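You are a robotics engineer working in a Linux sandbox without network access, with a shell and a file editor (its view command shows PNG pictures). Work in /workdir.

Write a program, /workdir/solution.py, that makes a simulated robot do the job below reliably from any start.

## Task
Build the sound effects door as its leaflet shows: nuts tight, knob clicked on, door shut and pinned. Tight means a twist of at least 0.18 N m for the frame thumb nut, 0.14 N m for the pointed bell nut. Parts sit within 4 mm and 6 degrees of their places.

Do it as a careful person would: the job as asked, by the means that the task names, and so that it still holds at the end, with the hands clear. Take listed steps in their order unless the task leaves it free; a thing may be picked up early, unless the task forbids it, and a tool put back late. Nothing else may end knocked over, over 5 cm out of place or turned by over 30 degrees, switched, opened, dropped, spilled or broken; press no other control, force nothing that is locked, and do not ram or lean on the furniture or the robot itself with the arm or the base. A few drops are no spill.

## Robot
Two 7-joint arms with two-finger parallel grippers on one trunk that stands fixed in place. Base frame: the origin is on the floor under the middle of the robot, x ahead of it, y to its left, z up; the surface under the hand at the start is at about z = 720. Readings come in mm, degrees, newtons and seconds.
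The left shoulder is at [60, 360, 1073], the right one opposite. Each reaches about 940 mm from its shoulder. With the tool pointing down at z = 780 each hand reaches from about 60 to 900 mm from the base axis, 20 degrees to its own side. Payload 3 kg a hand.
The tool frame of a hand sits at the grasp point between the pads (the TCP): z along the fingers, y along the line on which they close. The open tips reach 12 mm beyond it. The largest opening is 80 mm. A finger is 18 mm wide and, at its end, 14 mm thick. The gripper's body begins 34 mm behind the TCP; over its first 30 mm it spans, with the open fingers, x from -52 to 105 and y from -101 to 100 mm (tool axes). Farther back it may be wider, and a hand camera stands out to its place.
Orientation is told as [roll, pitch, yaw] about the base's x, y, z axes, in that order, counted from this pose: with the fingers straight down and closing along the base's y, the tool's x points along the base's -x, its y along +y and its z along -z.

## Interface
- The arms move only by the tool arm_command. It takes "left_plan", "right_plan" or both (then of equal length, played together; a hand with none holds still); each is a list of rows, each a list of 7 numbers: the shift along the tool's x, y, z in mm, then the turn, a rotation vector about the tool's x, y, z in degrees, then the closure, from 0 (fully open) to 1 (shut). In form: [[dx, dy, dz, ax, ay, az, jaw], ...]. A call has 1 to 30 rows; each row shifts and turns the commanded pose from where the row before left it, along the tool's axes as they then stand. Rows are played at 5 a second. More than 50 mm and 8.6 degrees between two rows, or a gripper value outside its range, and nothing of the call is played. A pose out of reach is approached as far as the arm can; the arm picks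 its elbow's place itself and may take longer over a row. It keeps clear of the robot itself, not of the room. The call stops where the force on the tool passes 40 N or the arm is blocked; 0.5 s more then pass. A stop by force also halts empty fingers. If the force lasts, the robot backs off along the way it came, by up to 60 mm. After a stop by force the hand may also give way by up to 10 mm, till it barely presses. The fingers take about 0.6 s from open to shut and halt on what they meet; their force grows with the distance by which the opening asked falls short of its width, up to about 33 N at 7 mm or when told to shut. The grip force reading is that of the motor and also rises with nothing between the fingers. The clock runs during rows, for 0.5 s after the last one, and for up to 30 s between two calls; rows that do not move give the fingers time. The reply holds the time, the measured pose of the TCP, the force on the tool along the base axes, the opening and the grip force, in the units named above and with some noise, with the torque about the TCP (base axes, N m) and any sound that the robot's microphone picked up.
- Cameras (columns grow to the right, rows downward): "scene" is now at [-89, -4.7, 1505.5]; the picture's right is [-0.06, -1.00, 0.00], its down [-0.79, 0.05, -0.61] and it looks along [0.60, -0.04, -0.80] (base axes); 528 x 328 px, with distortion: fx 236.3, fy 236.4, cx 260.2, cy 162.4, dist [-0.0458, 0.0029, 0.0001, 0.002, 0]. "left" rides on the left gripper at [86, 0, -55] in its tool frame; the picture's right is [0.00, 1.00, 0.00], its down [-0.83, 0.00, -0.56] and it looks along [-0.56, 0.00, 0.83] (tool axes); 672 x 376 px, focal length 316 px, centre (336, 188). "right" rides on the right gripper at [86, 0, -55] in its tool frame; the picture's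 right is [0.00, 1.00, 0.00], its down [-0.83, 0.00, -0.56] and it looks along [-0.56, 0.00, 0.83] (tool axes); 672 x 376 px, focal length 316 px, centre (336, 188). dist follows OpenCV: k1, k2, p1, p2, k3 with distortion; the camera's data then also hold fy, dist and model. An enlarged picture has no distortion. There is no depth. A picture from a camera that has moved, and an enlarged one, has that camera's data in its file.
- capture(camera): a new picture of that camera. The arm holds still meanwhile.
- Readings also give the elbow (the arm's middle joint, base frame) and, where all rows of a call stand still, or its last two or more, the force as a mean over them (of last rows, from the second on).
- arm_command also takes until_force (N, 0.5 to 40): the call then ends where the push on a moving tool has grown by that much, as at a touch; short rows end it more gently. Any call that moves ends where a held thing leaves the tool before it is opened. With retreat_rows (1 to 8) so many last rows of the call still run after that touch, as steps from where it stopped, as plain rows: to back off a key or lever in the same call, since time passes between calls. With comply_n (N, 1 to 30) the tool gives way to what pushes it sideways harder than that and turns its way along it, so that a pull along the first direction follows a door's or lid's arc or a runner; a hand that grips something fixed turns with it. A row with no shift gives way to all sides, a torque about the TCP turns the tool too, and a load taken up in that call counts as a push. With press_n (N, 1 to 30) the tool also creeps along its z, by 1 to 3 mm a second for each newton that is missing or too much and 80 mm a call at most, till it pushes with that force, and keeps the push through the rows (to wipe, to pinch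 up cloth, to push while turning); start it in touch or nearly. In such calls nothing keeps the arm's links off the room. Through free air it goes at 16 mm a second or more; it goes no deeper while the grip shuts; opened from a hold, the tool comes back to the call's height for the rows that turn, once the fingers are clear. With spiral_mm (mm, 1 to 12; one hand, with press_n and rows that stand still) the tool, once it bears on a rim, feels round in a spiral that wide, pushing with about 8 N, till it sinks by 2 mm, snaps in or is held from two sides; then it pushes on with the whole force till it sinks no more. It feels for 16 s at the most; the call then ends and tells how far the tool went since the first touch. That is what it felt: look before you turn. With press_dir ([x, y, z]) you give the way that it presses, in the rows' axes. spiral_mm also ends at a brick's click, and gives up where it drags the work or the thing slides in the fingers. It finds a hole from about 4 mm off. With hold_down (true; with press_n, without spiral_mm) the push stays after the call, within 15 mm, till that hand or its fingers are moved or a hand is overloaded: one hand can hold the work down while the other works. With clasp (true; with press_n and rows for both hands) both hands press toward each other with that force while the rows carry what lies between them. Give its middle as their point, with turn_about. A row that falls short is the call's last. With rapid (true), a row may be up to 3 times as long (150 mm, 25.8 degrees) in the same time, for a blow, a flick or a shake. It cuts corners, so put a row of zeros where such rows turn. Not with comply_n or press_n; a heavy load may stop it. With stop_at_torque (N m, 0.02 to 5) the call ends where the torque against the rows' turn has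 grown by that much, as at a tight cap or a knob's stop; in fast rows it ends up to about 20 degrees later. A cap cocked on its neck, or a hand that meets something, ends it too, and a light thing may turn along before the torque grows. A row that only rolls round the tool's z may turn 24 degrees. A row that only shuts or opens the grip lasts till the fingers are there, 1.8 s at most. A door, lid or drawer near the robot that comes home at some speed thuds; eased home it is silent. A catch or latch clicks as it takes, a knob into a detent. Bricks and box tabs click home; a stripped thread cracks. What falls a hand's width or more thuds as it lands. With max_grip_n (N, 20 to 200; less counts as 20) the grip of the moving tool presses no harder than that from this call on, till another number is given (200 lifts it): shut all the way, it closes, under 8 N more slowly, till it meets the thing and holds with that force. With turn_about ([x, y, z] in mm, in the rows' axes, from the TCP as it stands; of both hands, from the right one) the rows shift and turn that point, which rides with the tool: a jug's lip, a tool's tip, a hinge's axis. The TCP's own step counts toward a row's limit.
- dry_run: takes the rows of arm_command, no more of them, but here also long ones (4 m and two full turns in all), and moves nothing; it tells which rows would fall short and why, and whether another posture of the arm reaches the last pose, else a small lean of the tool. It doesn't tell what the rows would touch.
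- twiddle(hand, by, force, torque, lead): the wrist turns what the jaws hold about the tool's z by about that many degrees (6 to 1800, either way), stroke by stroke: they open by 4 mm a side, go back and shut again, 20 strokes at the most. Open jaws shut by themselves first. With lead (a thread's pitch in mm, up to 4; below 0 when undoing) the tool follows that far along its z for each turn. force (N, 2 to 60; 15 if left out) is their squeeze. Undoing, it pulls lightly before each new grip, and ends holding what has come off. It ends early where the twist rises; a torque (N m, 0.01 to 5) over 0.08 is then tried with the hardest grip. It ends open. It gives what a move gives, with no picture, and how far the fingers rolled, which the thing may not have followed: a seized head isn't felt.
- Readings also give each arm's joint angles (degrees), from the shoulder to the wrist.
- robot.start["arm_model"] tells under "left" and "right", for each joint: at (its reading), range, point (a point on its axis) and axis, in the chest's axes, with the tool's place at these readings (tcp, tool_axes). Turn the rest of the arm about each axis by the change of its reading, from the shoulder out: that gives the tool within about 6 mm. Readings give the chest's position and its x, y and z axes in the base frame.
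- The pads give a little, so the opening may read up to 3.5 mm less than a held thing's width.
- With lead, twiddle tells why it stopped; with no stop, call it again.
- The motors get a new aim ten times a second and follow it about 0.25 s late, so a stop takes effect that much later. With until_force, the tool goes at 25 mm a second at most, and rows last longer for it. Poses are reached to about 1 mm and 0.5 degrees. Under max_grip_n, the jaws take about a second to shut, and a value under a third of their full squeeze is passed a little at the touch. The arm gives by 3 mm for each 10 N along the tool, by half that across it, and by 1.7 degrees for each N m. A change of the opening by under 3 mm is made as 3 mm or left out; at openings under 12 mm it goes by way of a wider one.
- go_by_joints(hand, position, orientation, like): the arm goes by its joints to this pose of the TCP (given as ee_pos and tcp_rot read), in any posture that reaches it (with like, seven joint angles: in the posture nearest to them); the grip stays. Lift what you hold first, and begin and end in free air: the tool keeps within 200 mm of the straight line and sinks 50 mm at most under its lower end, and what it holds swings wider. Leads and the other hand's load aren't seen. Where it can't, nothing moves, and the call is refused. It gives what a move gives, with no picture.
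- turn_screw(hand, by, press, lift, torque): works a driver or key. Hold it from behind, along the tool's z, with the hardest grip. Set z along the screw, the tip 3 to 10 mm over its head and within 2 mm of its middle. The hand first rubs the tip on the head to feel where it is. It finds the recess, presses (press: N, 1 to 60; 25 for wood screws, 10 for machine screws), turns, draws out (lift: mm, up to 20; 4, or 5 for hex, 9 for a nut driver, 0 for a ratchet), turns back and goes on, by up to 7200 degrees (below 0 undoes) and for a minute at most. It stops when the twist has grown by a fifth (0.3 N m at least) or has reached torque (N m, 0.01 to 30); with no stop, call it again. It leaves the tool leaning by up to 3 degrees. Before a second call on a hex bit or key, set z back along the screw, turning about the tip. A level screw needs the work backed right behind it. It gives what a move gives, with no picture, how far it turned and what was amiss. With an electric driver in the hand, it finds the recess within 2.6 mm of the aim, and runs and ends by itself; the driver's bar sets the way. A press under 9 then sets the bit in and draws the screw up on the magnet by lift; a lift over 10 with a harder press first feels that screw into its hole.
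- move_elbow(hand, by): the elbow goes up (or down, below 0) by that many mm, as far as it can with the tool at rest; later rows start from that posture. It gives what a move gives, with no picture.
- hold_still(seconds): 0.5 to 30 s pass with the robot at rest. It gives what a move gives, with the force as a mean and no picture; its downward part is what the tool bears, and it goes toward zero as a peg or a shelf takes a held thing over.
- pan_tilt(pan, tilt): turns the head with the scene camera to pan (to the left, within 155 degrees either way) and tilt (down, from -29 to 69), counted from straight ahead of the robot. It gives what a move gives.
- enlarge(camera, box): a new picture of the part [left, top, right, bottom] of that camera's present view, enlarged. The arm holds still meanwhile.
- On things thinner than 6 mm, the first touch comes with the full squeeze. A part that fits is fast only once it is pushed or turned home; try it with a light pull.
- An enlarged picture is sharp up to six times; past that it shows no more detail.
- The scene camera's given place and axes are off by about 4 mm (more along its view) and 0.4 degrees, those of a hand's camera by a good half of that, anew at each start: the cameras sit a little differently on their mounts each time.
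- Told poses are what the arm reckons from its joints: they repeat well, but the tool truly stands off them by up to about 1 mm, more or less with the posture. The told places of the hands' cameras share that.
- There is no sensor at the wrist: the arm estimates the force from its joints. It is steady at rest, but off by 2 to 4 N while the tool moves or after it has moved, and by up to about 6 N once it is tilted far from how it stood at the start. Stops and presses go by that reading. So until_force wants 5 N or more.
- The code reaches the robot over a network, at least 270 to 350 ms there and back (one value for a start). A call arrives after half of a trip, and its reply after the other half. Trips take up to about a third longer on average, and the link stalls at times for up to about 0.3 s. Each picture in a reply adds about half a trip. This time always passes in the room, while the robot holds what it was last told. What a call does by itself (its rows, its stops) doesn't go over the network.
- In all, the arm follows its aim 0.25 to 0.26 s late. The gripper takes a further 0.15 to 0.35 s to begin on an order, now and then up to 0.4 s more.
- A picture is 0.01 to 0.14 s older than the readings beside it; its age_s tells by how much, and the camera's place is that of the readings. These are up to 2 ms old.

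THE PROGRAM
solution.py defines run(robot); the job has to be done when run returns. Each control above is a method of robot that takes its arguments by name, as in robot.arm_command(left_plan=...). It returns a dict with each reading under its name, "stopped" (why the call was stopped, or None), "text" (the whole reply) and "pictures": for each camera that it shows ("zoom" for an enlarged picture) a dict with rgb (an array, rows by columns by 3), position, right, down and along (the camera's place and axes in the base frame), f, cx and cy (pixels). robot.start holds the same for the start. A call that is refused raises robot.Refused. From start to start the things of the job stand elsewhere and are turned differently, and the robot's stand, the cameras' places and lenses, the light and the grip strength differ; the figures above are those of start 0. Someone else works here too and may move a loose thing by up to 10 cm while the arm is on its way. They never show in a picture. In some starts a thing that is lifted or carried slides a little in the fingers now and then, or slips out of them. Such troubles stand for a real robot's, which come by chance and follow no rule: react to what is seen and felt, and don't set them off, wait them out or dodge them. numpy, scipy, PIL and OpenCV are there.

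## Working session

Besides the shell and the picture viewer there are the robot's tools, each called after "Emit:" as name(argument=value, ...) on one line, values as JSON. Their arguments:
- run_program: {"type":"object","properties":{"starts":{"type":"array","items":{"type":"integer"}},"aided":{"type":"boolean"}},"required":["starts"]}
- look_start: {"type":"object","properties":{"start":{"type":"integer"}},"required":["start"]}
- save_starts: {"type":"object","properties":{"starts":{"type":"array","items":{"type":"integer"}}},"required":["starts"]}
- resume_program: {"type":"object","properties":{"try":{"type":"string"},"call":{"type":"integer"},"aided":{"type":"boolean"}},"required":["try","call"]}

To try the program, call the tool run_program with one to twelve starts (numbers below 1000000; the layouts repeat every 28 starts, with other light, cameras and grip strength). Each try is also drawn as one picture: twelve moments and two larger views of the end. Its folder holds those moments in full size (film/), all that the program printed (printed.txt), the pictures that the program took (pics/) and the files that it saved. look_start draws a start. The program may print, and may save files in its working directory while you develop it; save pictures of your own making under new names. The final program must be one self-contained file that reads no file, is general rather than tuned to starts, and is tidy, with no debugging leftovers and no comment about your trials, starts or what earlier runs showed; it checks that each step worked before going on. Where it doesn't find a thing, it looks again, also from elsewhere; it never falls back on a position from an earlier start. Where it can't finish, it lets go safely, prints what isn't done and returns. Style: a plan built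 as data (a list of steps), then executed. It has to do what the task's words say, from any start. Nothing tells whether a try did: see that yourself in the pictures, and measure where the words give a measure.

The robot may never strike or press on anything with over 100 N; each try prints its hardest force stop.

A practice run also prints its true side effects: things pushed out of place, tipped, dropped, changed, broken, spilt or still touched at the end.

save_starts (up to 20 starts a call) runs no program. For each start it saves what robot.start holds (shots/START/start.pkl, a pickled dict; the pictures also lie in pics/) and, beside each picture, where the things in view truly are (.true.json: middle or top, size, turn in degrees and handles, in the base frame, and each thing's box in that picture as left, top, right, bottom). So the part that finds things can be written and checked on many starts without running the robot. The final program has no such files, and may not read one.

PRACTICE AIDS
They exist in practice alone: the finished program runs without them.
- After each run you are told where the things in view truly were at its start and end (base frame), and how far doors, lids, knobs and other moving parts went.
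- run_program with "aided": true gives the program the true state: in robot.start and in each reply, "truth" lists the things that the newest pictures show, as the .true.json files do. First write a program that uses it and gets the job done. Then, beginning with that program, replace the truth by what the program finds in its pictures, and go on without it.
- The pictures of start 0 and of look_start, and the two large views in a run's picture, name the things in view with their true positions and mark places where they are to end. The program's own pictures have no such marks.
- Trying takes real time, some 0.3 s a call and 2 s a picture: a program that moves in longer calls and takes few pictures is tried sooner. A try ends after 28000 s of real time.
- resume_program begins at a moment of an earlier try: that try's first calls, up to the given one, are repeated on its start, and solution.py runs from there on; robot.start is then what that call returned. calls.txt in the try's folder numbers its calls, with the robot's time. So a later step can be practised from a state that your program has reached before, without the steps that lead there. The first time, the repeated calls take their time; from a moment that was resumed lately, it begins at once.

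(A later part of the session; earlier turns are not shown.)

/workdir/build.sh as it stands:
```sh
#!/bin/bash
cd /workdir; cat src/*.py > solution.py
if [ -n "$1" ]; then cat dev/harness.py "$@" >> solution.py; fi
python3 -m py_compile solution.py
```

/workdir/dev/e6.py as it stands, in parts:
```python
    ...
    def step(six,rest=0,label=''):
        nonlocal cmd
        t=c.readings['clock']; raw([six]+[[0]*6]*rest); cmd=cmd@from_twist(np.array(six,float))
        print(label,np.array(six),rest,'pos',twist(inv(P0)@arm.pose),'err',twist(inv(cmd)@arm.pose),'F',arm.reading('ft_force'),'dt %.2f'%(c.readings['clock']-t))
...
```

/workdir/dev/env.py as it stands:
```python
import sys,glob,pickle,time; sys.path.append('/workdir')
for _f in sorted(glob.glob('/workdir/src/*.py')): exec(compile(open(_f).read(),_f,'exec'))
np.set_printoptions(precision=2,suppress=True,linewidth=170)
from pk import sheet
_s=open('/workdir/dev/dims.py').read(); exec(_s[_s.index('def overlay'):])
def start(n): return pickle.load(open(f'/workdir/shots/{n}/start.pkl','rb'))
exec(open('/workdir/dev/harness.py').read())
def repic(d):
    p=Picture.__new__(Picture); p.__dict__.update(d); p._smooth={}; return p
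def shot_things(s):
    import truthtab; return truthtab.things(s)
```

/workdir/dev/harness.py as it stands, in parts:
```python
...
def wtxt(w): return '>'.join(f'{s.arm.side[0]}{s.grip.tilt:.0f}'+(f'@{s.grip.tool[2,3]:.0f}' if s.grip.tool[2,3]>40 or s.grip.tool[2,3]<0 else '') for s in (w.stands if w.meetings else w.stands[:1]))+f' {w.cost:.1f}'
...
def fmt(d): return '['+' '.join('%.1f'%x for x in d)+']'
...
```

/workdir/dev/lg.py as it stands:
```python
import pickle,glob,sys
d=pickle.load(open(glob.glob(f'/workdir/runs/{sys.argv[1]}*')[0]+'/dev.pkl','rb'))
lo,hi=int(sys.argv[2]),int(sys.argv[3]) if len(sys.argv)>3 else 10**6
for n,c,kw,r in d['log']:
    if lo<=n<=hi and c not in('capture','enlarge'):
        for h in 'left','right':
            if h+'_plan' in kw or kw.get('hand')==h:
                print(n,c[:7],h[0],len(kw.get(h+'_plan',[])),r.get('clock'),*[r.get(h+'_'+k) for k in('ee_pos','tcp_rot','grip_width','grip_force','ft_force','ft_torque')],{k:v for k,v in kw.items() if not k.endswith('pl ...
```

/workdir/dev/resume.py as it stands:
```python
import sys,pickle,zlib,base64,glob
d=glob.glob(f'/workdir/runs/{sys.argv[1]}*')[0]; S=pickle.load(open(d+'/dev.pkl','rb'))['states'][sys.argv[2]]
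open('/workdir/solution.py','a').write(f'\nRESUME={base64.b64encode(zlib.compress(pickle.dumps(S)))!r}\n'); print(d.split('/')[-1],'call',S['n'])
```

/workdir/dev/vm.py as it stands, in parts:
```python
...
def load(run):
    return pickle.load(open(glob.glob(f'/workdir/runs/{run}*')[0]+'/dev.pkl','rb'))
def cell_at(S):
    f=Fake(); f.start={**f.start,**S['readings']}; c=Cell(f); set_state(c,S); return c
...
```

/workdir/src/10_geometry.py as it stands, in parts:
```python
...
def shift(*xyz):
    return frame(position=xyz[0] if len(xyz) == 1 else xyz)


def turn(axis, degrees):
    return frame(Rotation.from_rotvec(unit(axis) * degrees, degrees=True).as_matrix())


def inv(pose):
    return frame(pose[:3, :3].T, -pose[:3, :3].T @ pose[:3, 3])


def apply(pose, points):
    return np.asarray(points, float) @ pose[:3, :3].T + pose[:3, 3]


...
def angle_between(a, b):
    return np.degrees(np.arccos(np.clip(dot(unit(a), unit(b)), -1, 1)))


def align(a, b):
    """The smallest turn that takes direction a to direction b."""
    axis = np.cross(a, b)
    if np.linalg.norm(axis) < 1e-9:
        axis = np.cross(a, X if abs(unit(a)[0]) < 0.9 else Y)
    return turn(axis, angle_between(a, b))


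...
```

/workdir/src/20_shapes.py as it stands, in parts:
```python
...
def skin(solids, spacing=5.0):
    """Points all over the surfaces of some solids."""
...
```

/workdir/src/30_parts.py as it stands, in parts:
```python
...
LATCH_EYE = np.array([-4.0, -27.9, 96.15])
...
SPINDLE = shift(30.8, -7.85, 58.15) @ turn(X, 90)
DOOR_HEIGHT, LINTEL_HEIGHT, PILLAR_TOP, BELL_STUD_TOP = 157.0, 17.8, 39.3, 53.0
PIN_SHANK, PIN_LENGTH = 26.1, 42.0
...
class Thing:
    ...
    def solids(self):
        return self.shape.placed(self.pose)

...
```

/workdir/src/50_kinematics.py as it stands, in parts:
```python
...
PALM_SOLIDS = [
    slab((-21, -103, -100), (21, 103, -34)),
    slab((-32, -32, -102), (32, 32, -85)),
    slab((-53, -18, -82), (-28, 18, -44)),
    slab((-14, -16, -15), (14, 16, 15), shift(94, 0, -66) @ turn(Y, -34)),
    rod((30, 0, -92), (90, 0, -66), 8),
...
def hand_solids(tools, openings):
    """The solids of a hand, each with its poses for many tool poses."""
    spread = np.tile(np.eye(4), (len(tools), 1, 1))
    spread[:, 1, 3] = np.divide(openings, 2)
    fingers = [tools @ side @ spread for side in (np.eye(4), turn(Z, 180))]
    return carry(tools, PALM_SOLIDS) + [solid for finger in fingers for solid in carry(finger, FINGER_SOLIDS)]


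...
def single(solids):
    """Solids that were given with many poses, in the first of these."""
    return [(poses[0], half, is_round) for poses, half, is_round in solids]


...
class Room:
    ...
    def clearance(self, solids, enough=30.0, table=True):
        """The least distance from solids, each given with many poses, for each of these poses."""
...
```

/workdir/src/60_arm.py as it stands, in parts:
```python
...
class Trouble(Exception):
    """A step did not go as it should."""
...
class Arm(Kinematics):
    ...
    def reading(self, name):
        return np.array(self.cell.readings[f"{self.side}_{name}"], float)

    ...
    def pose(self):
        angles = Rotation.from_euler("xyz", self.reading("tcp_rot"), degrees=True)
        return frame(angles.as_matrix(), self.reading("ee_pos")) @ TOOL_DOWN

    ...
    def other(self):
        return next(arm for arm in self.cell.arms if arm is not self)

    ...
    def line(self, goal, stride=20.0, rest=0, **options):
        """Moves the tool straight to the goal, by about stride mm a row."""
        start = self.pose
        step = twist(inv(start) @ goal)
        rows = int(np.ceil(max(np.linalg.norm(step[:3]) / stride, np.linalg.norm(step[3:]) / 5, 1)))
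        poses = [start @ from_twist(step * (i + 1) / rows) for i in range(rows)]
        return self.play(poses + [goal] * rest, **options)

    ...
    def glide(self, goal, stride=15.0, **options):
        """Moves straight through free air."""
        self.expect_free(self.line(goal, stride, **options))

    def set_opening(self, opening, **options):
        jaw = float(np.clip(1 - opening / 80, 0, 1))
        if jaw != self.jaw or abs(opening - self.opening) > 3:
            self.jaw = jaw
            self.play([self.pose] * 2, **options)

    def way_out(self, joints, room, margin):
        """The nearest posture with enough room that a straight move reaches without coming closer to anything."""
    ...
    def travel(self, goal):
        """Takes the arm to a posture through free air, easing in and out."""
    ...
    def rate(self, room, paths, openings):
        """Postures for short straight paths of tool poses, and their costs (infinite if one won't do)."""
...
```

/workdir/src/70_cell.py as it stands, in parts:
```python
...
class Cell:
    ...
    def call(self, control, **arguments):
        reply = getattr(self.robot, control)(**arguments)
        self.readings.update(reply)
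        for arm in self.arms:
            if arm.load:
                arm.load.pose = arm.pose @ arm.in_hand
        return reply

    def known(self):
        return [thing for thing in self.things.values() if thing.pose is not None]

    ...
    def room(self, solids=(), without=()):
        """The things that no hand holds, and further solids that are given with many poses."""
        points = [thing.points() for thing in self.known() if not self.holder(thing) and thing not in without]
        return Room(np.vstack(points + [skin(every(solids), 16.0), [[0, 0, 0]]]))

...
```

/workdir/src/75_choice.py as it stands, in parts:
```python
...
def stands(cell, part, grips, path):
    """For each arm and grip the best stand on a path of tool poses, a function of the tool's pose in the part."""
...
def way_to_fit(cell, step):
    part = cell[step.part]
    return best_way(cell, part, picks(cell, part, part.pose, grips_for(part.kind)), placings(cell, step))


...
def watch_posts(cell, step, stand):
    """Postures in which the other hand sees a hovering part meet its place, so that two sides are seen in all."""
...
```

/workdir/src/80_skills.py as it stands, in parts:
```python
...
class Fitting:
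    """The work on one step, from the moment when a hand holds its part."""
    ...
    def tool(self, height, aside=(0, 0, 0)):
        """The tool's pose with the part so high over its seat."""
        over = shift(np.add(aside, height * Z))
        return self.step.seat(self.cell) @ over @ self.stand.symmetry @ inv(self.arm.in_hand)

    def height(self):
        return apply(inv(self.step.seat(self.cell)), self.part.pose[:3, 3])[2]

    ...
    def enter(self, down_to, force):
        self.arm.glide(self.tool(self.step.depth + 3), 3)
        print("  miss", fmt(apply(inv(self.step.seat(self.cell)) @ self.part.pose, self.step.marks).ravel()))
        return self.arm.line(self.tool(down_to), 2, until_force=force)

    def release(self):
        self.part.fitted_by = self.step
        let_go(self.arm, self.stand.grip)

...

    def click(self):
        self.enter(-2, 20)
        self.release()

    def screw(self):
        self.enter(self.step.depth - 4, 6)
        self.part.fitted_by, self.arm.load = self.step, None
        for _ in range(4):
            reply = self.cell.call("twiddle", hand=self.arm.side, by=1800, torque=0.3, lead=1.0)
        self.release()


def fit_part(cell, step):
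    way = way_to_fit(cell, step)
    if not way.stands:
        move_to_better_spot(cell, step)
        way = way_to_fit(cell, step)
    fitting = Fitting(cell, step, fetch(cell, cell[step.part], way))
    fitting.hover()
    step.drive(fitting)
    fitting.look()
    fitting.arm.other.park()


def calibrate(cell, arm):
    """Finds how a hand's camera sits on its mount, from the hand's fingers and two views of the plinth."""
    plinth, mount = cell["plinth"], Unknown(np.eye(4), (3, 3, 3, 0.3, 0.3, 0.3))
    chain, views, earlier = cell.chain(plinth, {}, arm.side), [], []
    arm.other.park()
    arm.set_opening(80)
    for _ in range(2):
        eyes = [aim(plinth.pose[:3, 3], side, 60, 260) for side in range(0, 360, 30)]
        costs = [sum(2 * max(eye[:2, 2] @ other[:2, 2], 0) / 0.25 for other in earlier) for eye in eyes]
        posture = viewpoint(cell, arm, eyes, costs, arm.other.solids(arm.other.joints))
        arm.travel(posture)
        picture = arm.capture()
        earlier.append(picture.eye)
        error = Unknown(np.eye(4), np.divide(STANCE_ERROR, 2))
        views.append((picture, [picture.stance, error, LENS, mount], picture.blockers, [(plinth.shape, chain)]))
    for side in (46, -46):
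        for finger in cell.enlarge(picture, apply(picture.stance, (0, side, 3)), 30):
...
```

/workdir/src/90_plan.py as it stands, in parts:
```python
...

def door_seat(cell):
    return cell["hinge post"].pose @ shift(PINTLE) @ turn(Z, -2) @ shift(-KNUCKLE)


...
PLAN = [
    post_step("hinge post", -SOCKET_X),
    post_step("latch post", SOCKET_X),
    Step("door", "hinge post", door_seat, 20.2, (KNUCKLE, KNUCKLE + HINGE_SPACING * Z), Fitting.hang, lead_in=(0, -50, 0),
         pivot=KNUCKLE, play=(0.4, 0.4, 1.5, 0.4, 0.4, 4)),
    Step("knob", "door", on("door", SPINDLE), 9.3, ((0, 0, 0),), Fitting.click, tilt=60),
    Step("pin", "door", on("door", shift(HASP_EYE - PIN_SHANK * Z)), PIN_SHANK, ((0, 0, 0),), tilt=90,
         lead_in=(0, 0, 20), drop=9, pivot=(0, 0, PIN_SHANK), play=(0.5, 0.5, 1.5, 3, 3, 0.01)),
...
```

View /workdir/v/a.png

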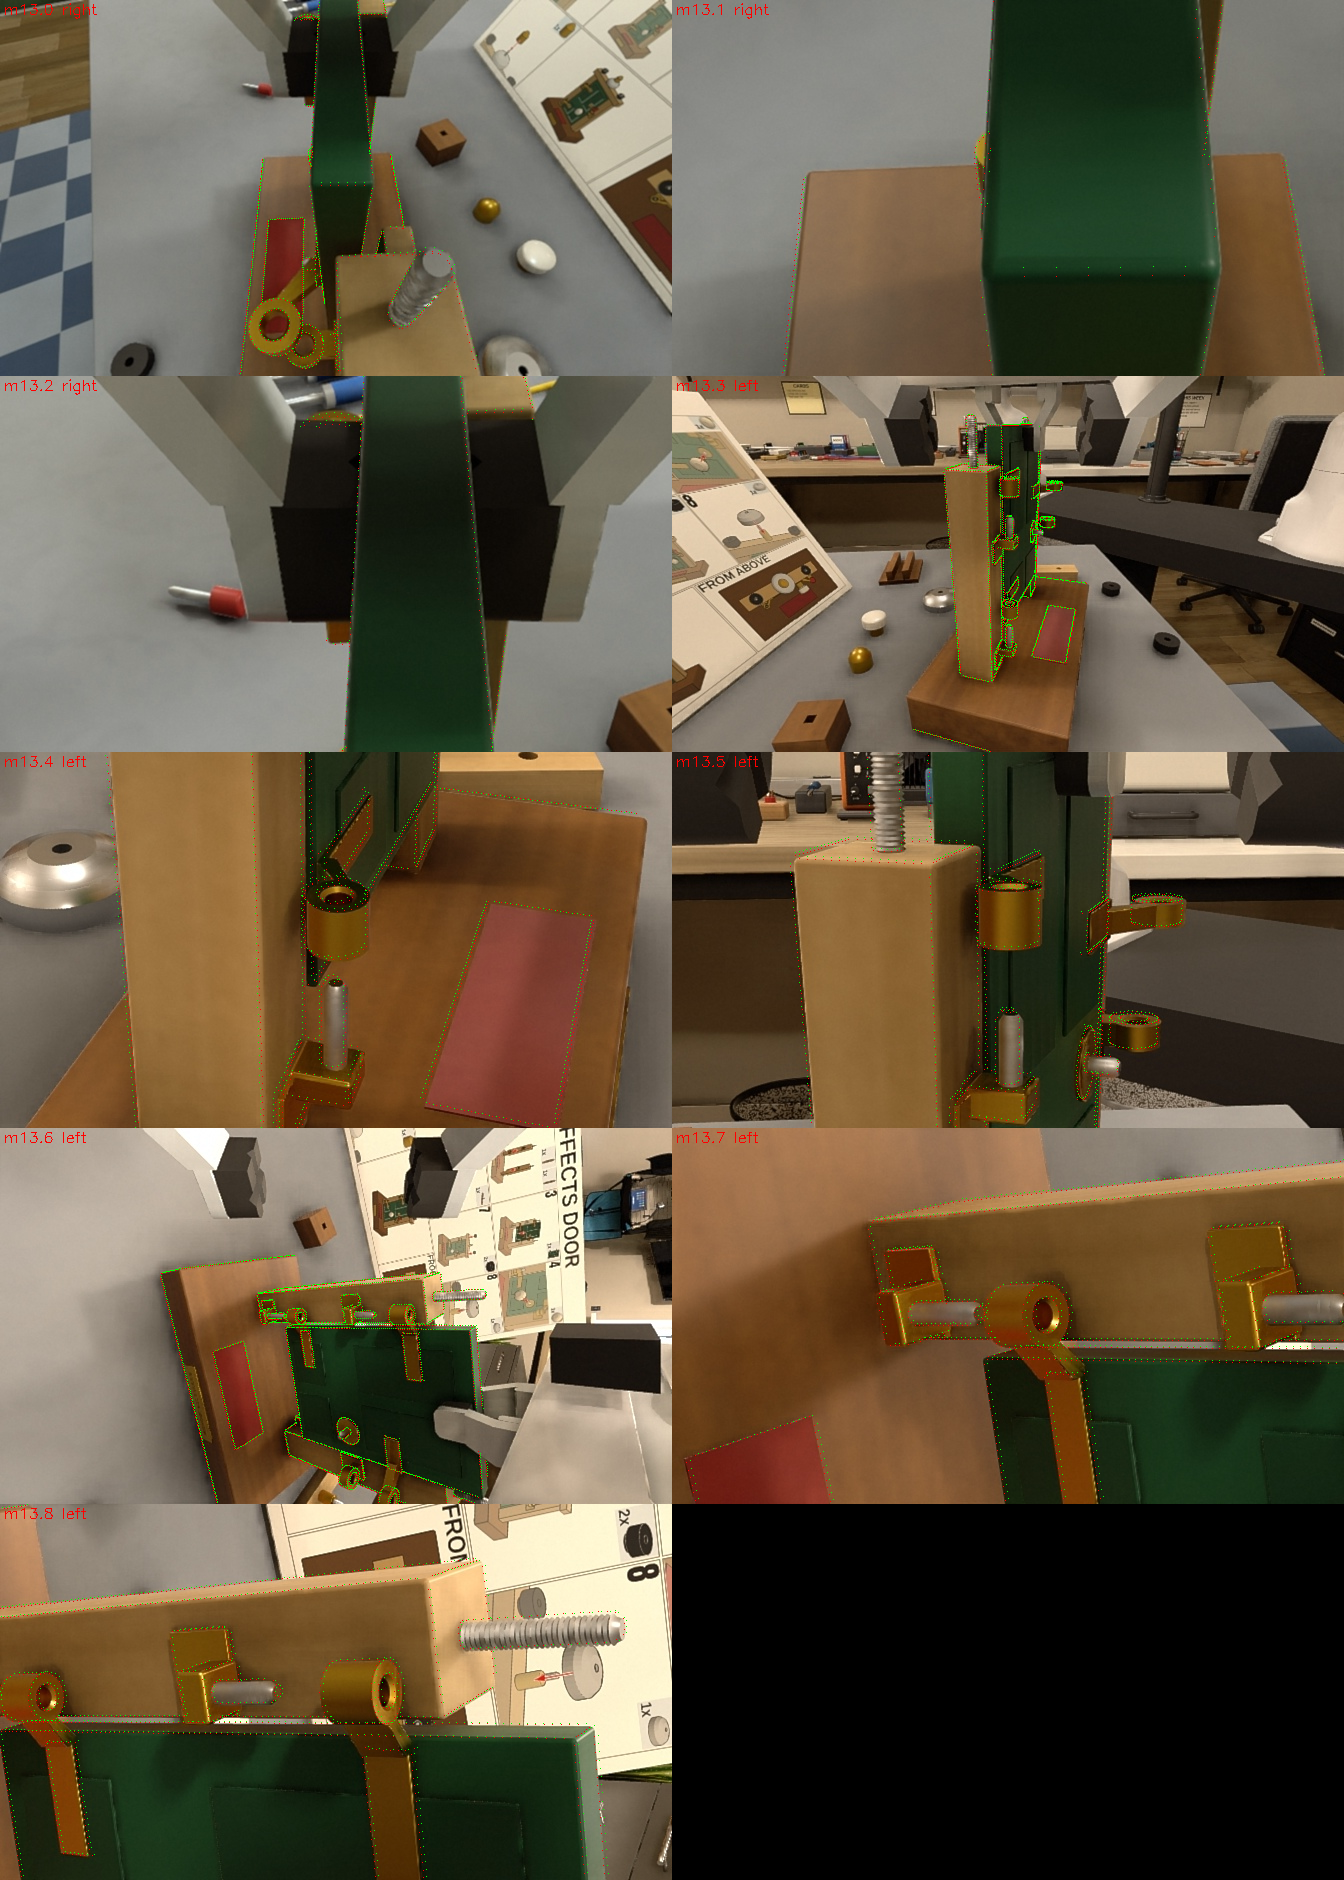

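```bash
cd /workdir && python3 - <<'E'
p='src/75_choice.py'; s=open(p).read()
s+='''

def backing(cell, arm, point, push, keep_off):
    """Postures, standing off and close, in which shut fingertips take a push that comes to a point."""
    tips = skin(single(hand_solids(np.eye(4)[None], 0))[len(PALM_SOLIDS):], 3.0)
    paths, costs = [], []
    for aside, down, roll in itertools.product(range(-60, 61, 15), range(0, 61, 15), range(0, 360, 30)):
        along = -apply(turn(Z, aside), push) * np.cos(np.radians(down)) - Z * np.sin(np.radians(down))
        turned = align(Z, along) @ turn(Z, roll)
        depths = apply(turned, tips) @ push
        nearest = apply(turned, tips[depths < depths.min() + 0.5].mean(axis=0))
        if angle_between(along, -push) < 62:
            paths.append([shift(point + away * push - nearest) @ turned for away in (40, 10)])
            costs.append(angle_between(along, -push) / 150)
    postures, rated = arm.rate(cell.room(keep_off), np.array(paths), 0)
    if not np.isfinite(rated.min()):
        raise Trouble("no hand can back the door")
    return postures[np.argmin(rated + costs)]
'''
open(p,'w').write(s)
p='src/80_skills.py'; s=open(p).read()
s=s.replace('''        self.enter(-2, 20)
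        self.release()
''','''        backer, seat = self.arm.other, self.step.seat(self.cell)
        push, behind = -seat[:3, 2], apply(seat, -13.85 * Z)
        postures = backing(self.cell, backer, behind, push, self.arm.solids(self.stand.postures))
        backer.set_opening(0, max_grip_n=20)
        backer.travel(postures[0])
        backer.glide(shift(-8.5 * push) @ backer.tool(postures[1]), 5)
        self.enter(self.step.depth - 2, 8)
        base = [arm.reading("ft_force") for arm in (self.arm, backer)]
        for k in range(30):
            reply = self.cell.call("arm_command", **{f"{self.arm.side}_plan": [[*map(float, push @ self.arm.pose[:3, :3]), 0, 0, 0, 1.0]] + [[0] * 6 + [1.0]] * 2})
            forces = [(arm.reading("ft_force") - b) @ push for arm, b in zip((self.arm, backer), base)]
            print(k, fmt([self.height(), *forces, (backer.pose[:3, 3] - behind) @ push]))
            if abs(forces[0]) > 30 or self.height() < -14 or "click" in reply["text"]:
                break
        backer.glide(shift(30 * push) @ backer.pose)
        self.release()
''')
open(p,'w').write(s)
E
sed -i 's/^LAST=3/LAST=4/' dev/a1.py; cat > /tmp/t.py <<'E'
exec(open('/workdir/dev/vm.py').read().split("if __name__")[0])
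D=load('014'); c=cell_at(D['states']['end']); st=PLAN[3]
w=way_to_fit(c,st); print(wtxt(w)); stand=w.stands[-1]; seat=st.seat(c); push=-seat[:3,2]; b=stand.arm.other
t=time.time(); P=backing(c,b,apply(seat,-13.85*Z),push,stand.arm.solids(stand.postures)); print(P,b.tool(P[1]),push,time.time()-t)
E
python3 /tmp/t.py; ./build.sh dev/a1.py; python3 dev/resume.py 014 end
```

```text
l35 1.1
[[  7.97  50.49  18.29 -92.3   56.43 120.41  53.95]
 [  9.91  50.7   19.44 -92.45  57.53 122.82  54.61]] [[ -0.09   0.93  -0.35 600.87]
 [  0.5    0.35   0.79  56.85]
 [  0.86  -0.1   -0.5  818.08]
 [  0.     0.     0.     1.  ]] [ 0.4  -0.92 -0.  ] 1.407271146774292
014_start13 call 139
```

Emit:
resume_program(try="014_start13", call=139, aided=true)

```text
start 13: the program ran to its end; ended at 451 s after 73 calls; force stops 0; side effects: none; picture: runs/015_start13/film.png
truly, at the start (base frame, mm): door plinth middle [605.0, 102.0, 740.0], turned -156.0 degrees; hinge post middle [698.0, 257.0, 741.0], turned -133.0 degrees; latch post middle [385.0, -38.0, 745.0], turned -137.0 degrees; small door middle [561.0, -169.0, 806.0], turned -131.0 degrees; lintel middle [464.0, -19.0, 746.0], turned -49.0 degrees; bell dome middle [851.0, 95.0, 729.0], turned -31.0 degrees; locking pin middle [808.0, 289.0, 727.0], turned 5.0 degrees; china door knob middle [684.0, -56.0, 733.0], turned -3.0 degrees; frame thumb nut middle [414.0, 120.0, 727.0], turned 23.0 degrees; frame thumb nut middle [494.0, 219.0, 727.0], turned 130.0 degrees; pointed bell nut middle [723.0, -14.0, 731.0], turned 11.0 degrees; slotted door rest middle [571.0, -175.0, 732.0], turned -131.0 degrees; pin block middle [788.0, 46.0, 735.0], turned -135.0 degrees; door leaflet middle [880.0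, -157.0, 853.0], turned -148.0 degrees
truly, at the end (base frame, mm): door plinth middle [612.0, 88.0, 740.0], turned -153.0 degrees; hinge post middle [677.0, 111.0, 842.0], turned -153.0 degrees; latch post middle [556.0, 54.0, 842.0], turned -153.0 degrees; small door middle [608.0, 90.0, 841.0], turned -153.0 degrees; lintel middle [464.0, -19.0, 746.0], turned -49.0 degrees; bell dome middle [590.0, -50.0, 729.0], turned -95.0 degrees; china door knob middle [578.0, 87.0, 820.0], turned 27.0 degrees; frame thumb nut middle [414.0, 120.0, 727.0], turned 23.0 degrees; frame thumb nut middle [494.0, 219.0, 727.0], turned 130.0 degrees; pin block middle [788.0, 46.0, 735.0], turned -135.0 degrees; slotted door rest middle [571.0, -175.0, 732.0], turned -131.0 degrees; door leaflet middle [880.0, -157.0, 853.0], turned -148.0 degrees; yellow jumper plug middle [962.0, 254.0, 727.0], turned -135.0 degrees
== knob call 139 t=310 cpu=1
  fetch knob l35 1.1
  [146] m0 l2 knob 1.00 
  [152] m1 l2 knob* 0.98 [0.5 0.1 -1.6 0.1 1.1 0.1] 
  [159] m2 l2 knob* 0.84 | plinth 0.94 | hinge post 0.91 | latch post 0.88 | door 0.76 
  [169] m3 l6 knob* 0.89 [0.1 0.3 -0.2 0.7 -0.6 0.5] | plinth 0.98 [-0.2 -0.7 0.0 0.1 0.1 0.1] | hinge post 0.86 | latch post 0.88 | door 0.76 
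  miss [-0.3 0.1 12.1]
0 [6.6 0.3 0.0 16.8]
1 [5.7 0.2 -0.1 16.8]
2 [4.6 -1.2 -0.1 16.8]
3 [3.3 0.6 0.0 16.8]
4 [2.4 0.8 -0.1 16.8]
5 [1.6 -0.1 0.1 16.9]
6 [1.1 -1.5 0.9 17.0]
7 [0.6 -2.6 1.5 17.2]
8 [0.3 -4.0 1.9 17.3]
9 [0.2 -4.8 3.0 17.3]
10 [-0.1 -6.8 3.2 17.5]
11 [-0.0 -8.9 3.5 17.6]
12 [-0.3 -10.6 3.9 17.7]
13 [-1.5 -10.5 4.6 18.9]
14 [-1.7 -11.4 4.6 18.9]
15 [-2.3 -12.9 5.3 19.4]
16 [-3.1 -13.5 5.9 20.1]
  [193] arm_command left F=[-5.5, 13.3, -0.2] z=822.9 stopped= heard: snap
17 [-3.9 -14.3 5.9 20.1]
18 [-4.5 -15.7 6.3 20.6]
19 [-4.7 -16.2 6.9 21.0]
20 [-5.4 -17.3 7.8 21.7]
21 [-6.0 -17.0 8.7 22.3]
22 [-6.7 -20.0 10.1 22.8]
23 [-7.5 -19.4 10.7 23.4]
24 [-7.7 -20.8 11.0 23.6]
25 [-8.8 -20.8 12.0 24.8]
26 [-9.1 -23.1 12.4 25.1]
27 [-9.4 -23.3 13.2 25.4]
28 [-11.6 -22.1 15.0 27.1]
29 [-11.7 -23.2 15.1 27.1]
  [212] m4 l4 knob 0.72 | plinth 0.67 | hinge post 0.34 | latch post 0.26 | door 0.40 UNSEEN
Traceback (most recent call last):
  File "solution.py", line 1546, in fit_part
    fitting.look()
    ~~~~~~~~~~~~^^
  File "solution.py", line 1473, in look
    self.measure(self.pictures(self.arm, closely) + self.pictures(self.arm.other, closely))
    ~~~~~~~~~~~~^^^^^^^^^^^^^^^^^^^^^^^^^^^^^^^^^^^^^^^^^^^^^^^^^^^^^^^^^^^^^^^^^^^^^^^^^^^
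  File "solution.py", line 1470, in measure
    raise Trouble(f"the {unseen[0].name} is not where it should be")
<run_path>.Trouble: the door is not where it should be

== fail call 212 t=448 cpu=11
```

```bash
cd /workdir && python3 - <<'E'
import pickle
d=pickle.load(open('/workdir/runs/015_start13/dev.pkl','rb'))
for n,c,kw,r in d['log']:
    if n==193: print({k:v for k,v in r.items() if k!='text'}); print(r['text'][-300:])
E
python3 dev/vm.py 015 3; python3 dev/lg.py 015 170 177
```

```text
{'stopped': None, 'clock': 424.8, 'left_ee_pos': [569.0, 105.8, 822.9], 'left_tcp_rot': [1.5, -54.9, -66.5], 'left_ft_force': [-5.5, 13.3, -0.2], 'left_mean force': [-5.5, 13.31, -0.21], 'left_ft_torque': [-0.36, -0.06, -0.24], 'left_grip_width': 25.4, 'left_grip_force': 31.8, 'left_joint angles': [-8.5, 30.4, 30.0, 127.3, 114.6, 28.3, -161.2], 'left_elbow': [284.9, 352.0, 1310.0], 'right_ee_pos': [599.5, 62.5, 818.3], 'right_tcp_rot': [-10.5, 59.5, -78.3], 'right_ft_force': [1.5, -6.4, 2.0], 'right_mean force': [1.59, -6.54, 2.05], 'right_ft_torque': [0.22, -0.3, -0.1], 'right_grip_width': 0.0, 'right_grip_force': 15.6, 'right_joint angles': [10.6, 50.9, 19.3, 92.0, 57.6, 57.1, 54.5], 'right_elbow': [344.1, -279.0, 1212.1], "left joints allow a turn about the tool's z of": [50.0, -360.0], 'chest position': [-0.2, -0.0, 1073.0], 'chest axes': [[1.0, 0.0, 0.0002], [0.0, 1.0, -0.0001], [-0.0002, 0.0001, 1.0]], 'head pan, tilt': [5.9, 51.6], 'heard': 'snap'}
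s: [10.6, 50.9, 19.3, 92.0, 57.6, 57.1, 54.5]
right_elbow: [344.1, -279.0, 1212.1]
left joints allow a turn about the tool's z of: [50.0, -360.0]
chest position: [-0.2, -0.0, 1073.0]
chest axes: [[1.0, 0.0, 0.0002], [0.0, 1.0, -0.0001], [-0.0002, 0.0001, 1.0]]
head pan, tilt: [5.9, 51.6]
heard: snap
170 arm_com r 2 386.0 [480.8, 37.7, 1022.7] [24.2, 7.4, -16.2] 0.0 15.8 [0.0, -0.8, 1.7] [0.15, 0.11, 0.08] {'max_grip_n': 20}
171 arm_com r 24 391.8 [614.7, 29.8, 818.2] [-10.1, 59.5, -78.0] 0.0 15.4 [-2.3, -0.5, 4.1] [0.1, -0.3, -0.02] 
172 go_by_j r 0 393.6 [613.8, 29.7, 818.4] [-10.5, 59.5, -78.3] 0.0 15.3 [-1.4, 0.2, 2.4] [0.01, -0.15, -0.28] 
173 arm_com r 8 396.1 [597.3, 65.5, 818.2] [-10.6, 59.6, -78.4] 0.0 14.6 [-1.5, -1.4, 2.8] [0.29, -0.41, -0.23] 
174 arm_com l 2 397.3 [563.4, 120.8, 822.3] [1.5, -55.1, -66.9] 25.4 32.1 [3.6, -0.2, -3.1] [-0.27, -0.05, -0.3] 
175 arm_com l 3 398.8 [565.1, 116.7, 822.3] [1.6, -55.1, -66.9] 25.4 31.9 [2.1, 1.0, -3.5] [-0.38, -0.06, -0.23] {'until_force': 8}
176 arm_com l 3 400.2 [565.2, 115.6, 822.1] [1.6, -55.1, -66.9] 25.4 32.1 [2.9, 1.0, -4.7] [-0.48, -0.07, -0.28] 
177 arm_com l 3 401.7 [565.4, 114.7, 822.1] [1.6, -55.1, -66.9] 25.4 31.6 [3.1, 1.2, -6.1] [-0.54, -0.05, -0.29] 
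```

View /workdir/v/a.png

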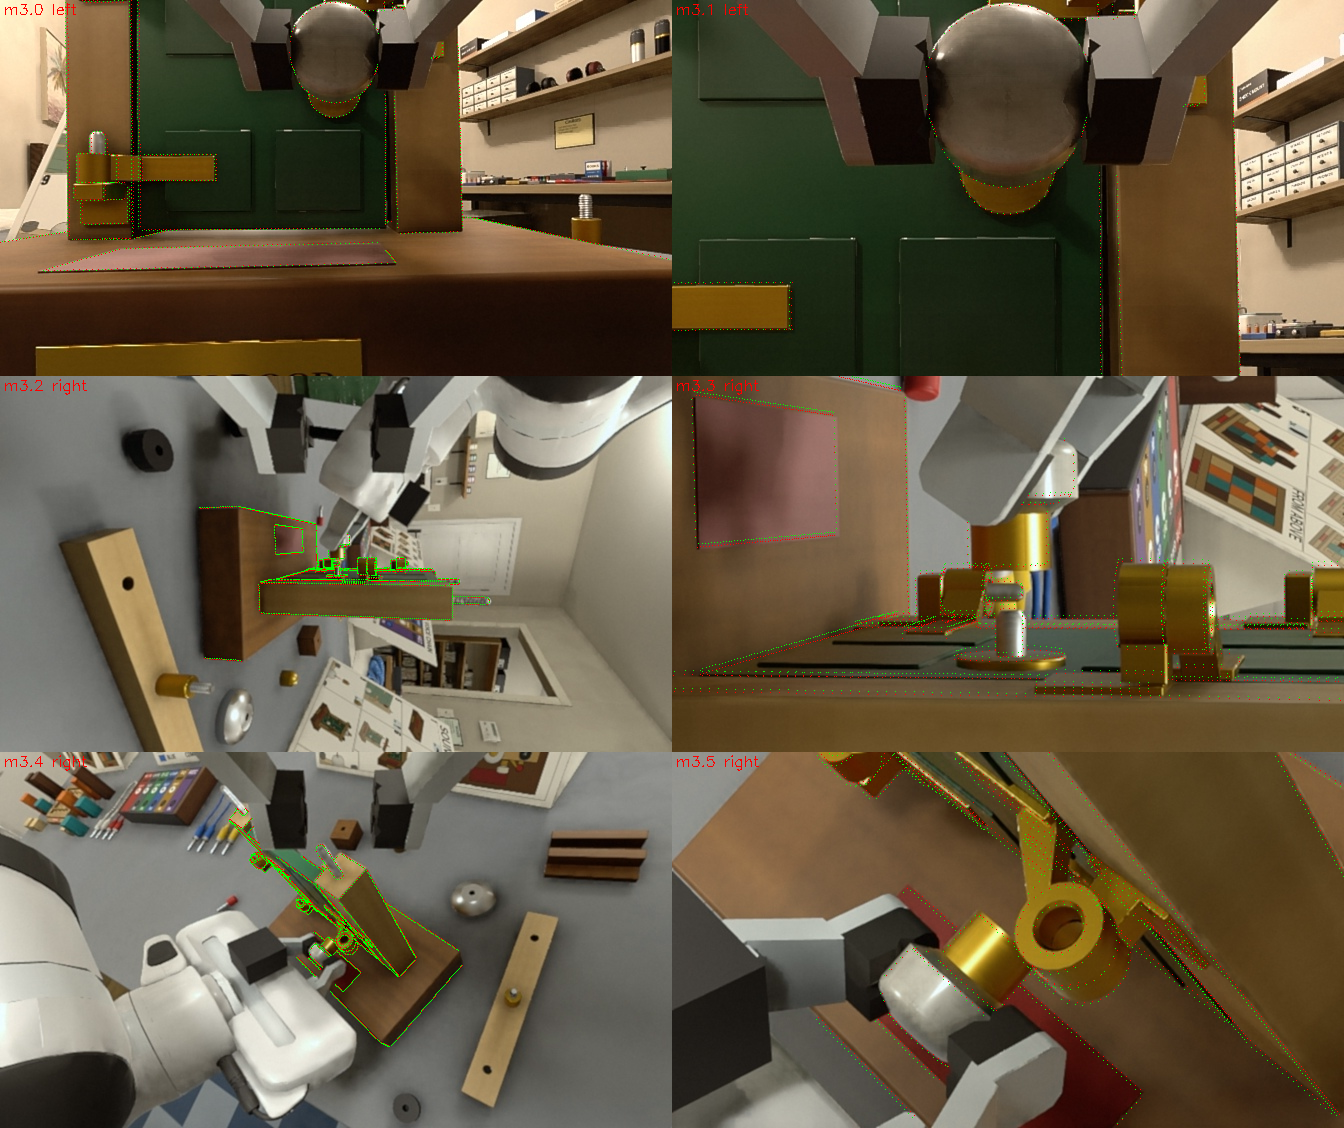

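```bash
cd /workdir && python3 - <<'E'
p='src/80_skills.py'; s=open(p).read()
i=s.index('    def click(self'); j=s.index('def fit_part(')
s=s[:i]+'''    def click(self):
        """Squeezes the knob home between its hand and the other hand's fingertips behind the door."""
        worker, backer, seat = self.arm, self.arm.other, self.step.seat(self.cell)
        push, behind = -seat[:3, 2], apply(seat, -DOOR_BACK * Z)
        postures = backing(self.cell, backer, behind, push, worker.solids(self.stand.postures))
        backer.set_opening(0)
        backer.travel(postures[0])
        backer.glide(shift(-8.5 * push) @ backer.tool(postures[1]), 5)
        self.enter(2, 8)
        if self.height() > 5:
            raise Trouble("the knob does not go onto its spindle")
        aims, before = {arm: arm.pose[:3, 3] for arm in (worker, backer)}, worker.reading("ft_force")
        moves, heard = {worker: 1.2 * push, backer: -1.0 * push}, None
        while not heard and (before - worker.reading("ft_force")) @ push < 34 and self.height() > -10:
            heard = self.cell.nudge(moves).get("heard")
            aims = {arm: aims[arm] + moves[arm] for arm in aims}
            print(fmt([self.height(), (before - worker.reading("ft_force")) @ push, backer.reading("ft_force") @ push, (backer.pose[:3, 3] - behind) @ push]))
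        self.cell.nudge({arm: ((arm.pose[:3, 3] - aims[arm]) @ push + 3 * (arm is backer)) * push for arm in aims}, 3)
        backer.glide(backer.tool(postures[0]))
        if not heard:
            raise Trouble("the knob does not click")
        self.release()

    def bolt(self):
        """Sets the pin into the hasp, leads the hasp over the latch and lets the pin drop through both."""
        self.enter(PIN_SHANK - 6.5, 8)
        if self.height() > PIN_SHANK - 4.5:
            raise Trouble("the pin does not go into the hasp")
        door = self.cell["door"]
        door.pose = door_seat(self.cell, 0)
        latch = apply(self.cell["latch post"].pose, LATCH_EYE)
        aside = apply(inv(self.step.seat(self.cell)), latch) * (1, 1, 0)
        self.arm.line(self.tool(PIN_SHANK - 7.5, aside), 1.5, until_force=8)
        self.arm.line(self.tool(self.step.drop, aside), 2, until_force=8)
        if self.height() > self.step.drop + 2:
            raise Trouble("the pin does not go into the latch")
        self.release()
        self.part.pose = self.step.seat(self.cell) @ self.stand.symmetry

    def screw(self):
        self.enter(self.step.depth - 6, 6)
        print("  height", self.height())
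        self.part.fitted_by, self.arm.load = self.step, None
        for _ in range(4):
            reply = self.cell.call("twiddle", hand=self.arm.side, by=1080, torque=0.25, lead=1.0)
            print("  z", self.arm.pose[2, 3], self.arm.reading("ft_force"), {k: v for k, v in reply.items() if not k.startswith(("left", "right", "chest", "head", "text", "pict", "truth"))})
            self.arm.jaw = 1 - self.arm.opening / 80
            pictures = self.pictures(self.arm.other)
            print([(t["centre"], t["yaw"], t["foot_top_z"]) for t in self.cell.robot.nuts if t["centre"][2] > 800])
            if reply["stopped"]:
                break
        self.release()
        self.part.pose = self.step.seat(self.cell) @ self.stand.symmetry


'''+s[j:]
open(p,'w').write(s)
p='src/30_parts.py'; s=open(p).read()
s=s.replace("DOOR_HEIGHT, LINTEL","DOOR_BACK = 13.85\nDOOR_HEIGHT, LINTEL")
open(p,'w').write(s)
p='src/70_cell.py'; s=open(p).read()
s=s.replace('''    def known(self):''','''    def nudge(self, moves, rows=1):
        """Shifts the aims of both hands at once."""
        plans = {f"{arm.side}_plan": [[*(move @ arm.pose[:3, :3] / rows).tolist(), 0, 0, 0, arm.jaw]] * rows
                 for arm, move in moves.items()}
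        return self.call("arm_command", **plans)

    def known(self):''')
open(p,'w').write(s)
p='src/90_plan.py'; s=open(p).read()
s=s.replace("def door_seat(cell):","def door_seat(cell, ajar=2):").replace("turn(Z, -2)","turn(Z, -ajar)")
s=s.replace("PIN_SHANK, ((0, 0, 0),), tilt=90,","PIN_SHANK, ((0, 0, 0),), Fitting.bolt, tilt=90,")
open(p,'w').write(s)
E
sed -i 's/^LAST=4/LAST=7/' dev/a1.py; ./build.sh dev/a1.py; python3 dev/resume.py 014 end
```

```text
014_start13 call 139
```

Emit:
resume_program(try="014_start13", call=139, aided=true)

```text
start 13: the program ran to its end; ended at 594 s after 134 calls; force stops 0; side effects: fx nut1 is still touched; picture: runs/016_start13/film.png
truly, at the start (base frame, mm): door plinth middle [605.0, 102.0, 740.0], turned -156.0 degrees; hinge post middle [698.0, 257.0, 741.0], turned -133.0 degrees; latch post middle [385.0, -38.0, 745.0], turned -137.0 degrees; small door middle [561.0, -169.0, 806.0], turned -131.0 degrees; lintel middle [464.0, -19.0, 746.0], turned -49.0 degrees; bell dome middle [851.0, 95.0, 729.0], turned -31.0 degrees; locking pin middle [808.0, 289.0, 727.0], turned 5.0 degrees; china door knob middle [684.0, -56.0, 733.0], turned -3.0 degrees; frame thumb nut middle [414.0, 120.0, 727.0], turned 23.0 degrees; frame thumb nut middle [494.0, 219.0, 727.0], turned 130.0 degrees; pointed bell nut middle [723.0, -14.0, 731.0], turned 11.0 degrees; slotted door rest middle [571.0, -175.0, 732.0], turned -131.0 degrees; pin block middle [788.0, 46.0, 735.0], turned -135.0 degrees; door leaflet middle [880.0, -157.0, 853.0], turned -148.0 degrees
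truly, at the end (base frame, mm): door plinth middle [605.0, 102.0, 740.0], turned -156.0 degrees; hinge post middle [672.0, 121.0, 842.0], turned -156.0 degrees; latch post middle [547.0, 71.0, 842.0], turned -157.0 degrees; small door middle [602.0, 104.0, 841.0], turned -156.0 degrees; lintel middle [610.0, 87.0, 952.0], turned -156.0 degrees; bell dome middle [590.0, -50.0, 729.0], turned -95.0 degrees; china door knob middle [571.0, 102.0, 820.0], turned 24.0 degrees; frame thumb nut middle [673.0, 115.0, 1006.0], turned 84.0 degrees; frame thumb nut middle [494.0, 219.0, 727.0], turned 130.0 degrees; pointed bell nut middle [723.0, -14.0, 731.0], turned 11.0 degrees; pin block middle [788.0, 46.0, 735.0], turned -135.0 degrees; door leaflet middle [880.0, -157.0, 853.0], turned -148.0 degrees; slotted door rest middle [571.0, -175.0, 732.0], turned -131.0 degrees; yellow jumper plug middle [962.0, 254.0, 727.0], turned -135.0 degrees
0 | plinth 0.93 | hinge post 0.93 | latch post 0.94 | door 0.89 
  seat error [ 0.1 -0.2  0.8 -0.2 -0.2 89.6] truth ([571.0, 102.0, 820.0], 24.0, 90, [802.0, 839.0])
== pin call 191 t=423 cpu=10
  fetch pin l90 0.8
  [195] m5 l2 pin 0.90 [0.1 0.4 0.6 0.3 -0.0 0.0] 
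  [201] m6 l2 pin* 0.86 [1.1 0.0 -0.1 -0.0 2.3 0.2] 
  [206] m7 l2 pin* 0.86 [-0.8 0.0 0.5 -0.0 -1.3 -0.0] | plinth 0.97 [-0.0 -0.7 -1.0 -0.0 0.1 0.0] | hinge post 0.82 | latch post 0.83 | door 0.81 | knob 0.90 
  [212] m8 l4 pin* 0.86 [-0.1 0.0 0.2 -0.0 0.7 -0.2] | plinth 0.92 | hinge post 0.78 | latch post 0.86 | door 0.77 | knob 0.83 
  miss [0.5 0.0 29.2]
  [214] arm_command left F=[5.1, 0.6, -5.7] z=891.2 stopped=
  [215] arm_command left F=[4.2, -0.8, -4.7] z=891.6 stopped=
  [216] arm_command left F=[6.6, -0.1, -4.1] z=881.4 stopped=
  [222] m9 l4 pin 0.85 [-1.2 0.2 -0.4 -0.6 -1.3 0.7] | plinth 0.99 [0.5 0.4 -0.1 0.0 -0.0 0.1] | hinge post 0.90 | latch post 0.88 | door 0.80 | knob 0.93 
  seat error [ -0.5  -1.1   0.2  -1.   -0.6 -90. ] truth ([539.0, 86.0, 858.0], 23.0, 1, [837.0, 879.0])
== lintel call 223 t=486 cpu=16
  fetch lintel r20 0.6
  [228] m10 r1 lintel 0.96 [1.9 -0.1 0.2 0.0 -0.0 0.4] 
  [233] m11 r1 lintel* 0.91 [-1.5 -0.0 -0.8 0.2 -0.3 -0.1] 
  [238] m12 r2 lintel* 0.89 [-0.3 0.1 1.0 -0.5 0.8 0.0] | plinth 0.97 [-0.2 0.6 0.8 -0.1 0.0 0.1] | hinge post 0.90 | latch post 0.87 | door 0.91 | knob 0.80 | pin 0.94 
  [250] m13 r9 lintel* 0.96 | plinth 0.96 | hinge post 0.89 | latch post 0.88 | door 0.91 | knob 0.88 | pin 0.80 
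  miss [-70.2 -0.5 33.1 69.8 0.1 32.5]
  [252] arm_command right F=[0.8, -0.5, 6.3] z=942.4 stopped=
  [260] m14 r6 lintel 0.97 [0.9 -0.8 0.3 0.2 0.2 0.2] | plinth 0.98 [0.4 -0.0 0.7 -0.0 -0.0 0.2] | hinge post 0.92 | latch post 0.90 | door 0.93 | knob 0.86 | pin 0.93 
  seat error [ 0.3 -0.5  0.2  0.2  0.2  0.3] truth ([610.0, 87.0, 952.0], -156.0, 0, [925.0, 978.0])
== first nut call 261 t=563 cpu=26
  fetch first nut l0 0.5
  [266] m15 l2 first nut 0.97 [-0.3 -0.5 0.1 -0.0 -0.0 0.0] 
  [272] m16 l2 first nut* 0.93 
Traceback (most recent call last):
  File "solution.py", line 1743, in travel
    old_travel(a,goal,*x,**k)
    ~~~~~~~~~~^^^^^^^^^^^^^^^
  File "solution.py", line 962, in travel
    way = self.route(goal, self.cell.room(self.other.solids(self.other.joints)))
  File "solution.py", line 956, in route
    raise Trouble(f"the {self.side} arm finds no clear way")
<run_path>.Trouble: the right arm finds no clear way

== fail call 273 t=594 cpu=29
```

```bash
cd /workdir && head -22 runs/016_start13/printed.txt | cut -c1-220; python3 dev/vm.py 016 9; cat > /tmp/t.py <<'E'
exec(open('/workdir/dev/vm.py').read().split("if __name__")[0])
D=load('016'); c=cell_at(D['states']['first nut']); st=PLAN[6]
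w=way_to_fit(c,st); stand=w.stands[-1]
c=cell_at(D['states']['fail']); stand.arm=c.arms[0]; a=c.arms[1]
posts=watch_posts(c,st,stand); room=c.room(a.other.solids(a.other.joints))
print(a.joints)
for p in posts: print(p,a.tool(p)[:3,3],a.tool(p)[:3,2],room.clearance(a.solids(p),60),a.way_out(p,room,36)[1])
for j in np.linspace(a.joints,posts[-1],12): print(a.tool(j)[:3,3],room.clearance(a.solids(j),60))
E
python3 /tmp/t.py
```

```text
== knob call 139 t=310 cpu=1
  fetch knob l35 1.1
  [146] m0 l2 knob 1.00 
  [152] m1 l2 knob* 0.95 [-0.4 -0.1 -0.7 -0.3 1.7 -0.2] 
  [159] m2 l2 knob* 0.87 [-0.5 0.1 0.3 0.2 -0.5 0.1] | plinth 0.96 | hinge post 0.91 | latch post 0.88 | door 0.78 
  [169] m3 l6 knob* 0.83 | plinth 0.97 | hinge post 0.88 | latch post 0.88 | door 0.79 
  miss [-0.6 0.7 12.3]
[1.5 1.0 1.8 16.4]
[1.2 4.9 4.1 16.2]
[1.3 6.2 4.3 16.3]
[1.1 9.0 6.1 16.3]
[0.9 11.2 7.7 16.4]
[0.8 12.7 9.6 16.4]
  [182] arm_command left F=[-4.5, 13.5, -0.3] z=821.5 stopped= heard: snap
[-0.3 14.6 11.0 16.4]
  [190] m4 l4 knob 1.00 | plinth 0.93 | hinge post 0.93 | latch post 0.94 | door 0.89 
  seat error [ 0.1 -0.2  0.8 -0.2 -0.2 89.6] truth ([571.0, 102.0, 820.0], 24.0, 90, [802.0, 839.0])
== pin call 191 t=423 cpu=10
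  fetch pin l90 0.8
  [195] m5 l2 pin 0.90 [0.1 0.4 0.6 0.3 -0.0 0.0] 
  [201] m6 l2 pin* 0.86 [1.1 0.0 -0.1 -0.0 2.3 0.2] 
  [206] m7 l2 pin* 0.86 [-0.8 0.0 0.5 -0.0 -1.3 -0.0] | plinth 0.97 [-0.0 -0.7 -1.0 -0.0 0.1 0.0] | hinge post 0.82 | latch post 0.83 | door 0.81 | knob 0.90 
[  -1.9  -49.3  -24.1 -153.4  -18.7  105.8  -12.9]
[  11.88   19.64   11.7  -110.39   70.59  130.7   -59.01] [ 634.07  -10.98 1014.96] [ 0.02  0.83 -0.56] [42.82] 36.0
[ 64.96  43.83  -1.66 -83.59 -76.1   90.08  31.25] [539.5  154.36 987.07] [ 0.81 -0.56 -0.17] [60.] 36.0
[ 329.3 -519.6 1099.3] [60.]
[ 368.39 -517.04 1110.94] [60.]
[ 413.96 -502.51 1121.48] [60.]
[ 463.11 -473.95 1129.54] [60.]
[ 512.13 -430.17 1133.71] [60.]
[ 556.83 -371.14 1132.75] [60.]
[ 592.92 -298.13 1125.62] [60.]
[ 616.44 -213.7  1111.65] [59.61]
[ 624.21 -121.55 1090.52] [12.8]
[ 614.2   -26.19 1062.34] [-5.82]
[ 585.71   67.42 1027.59] [-7.31]
[539.5  154.36 987.07] [60.]
```

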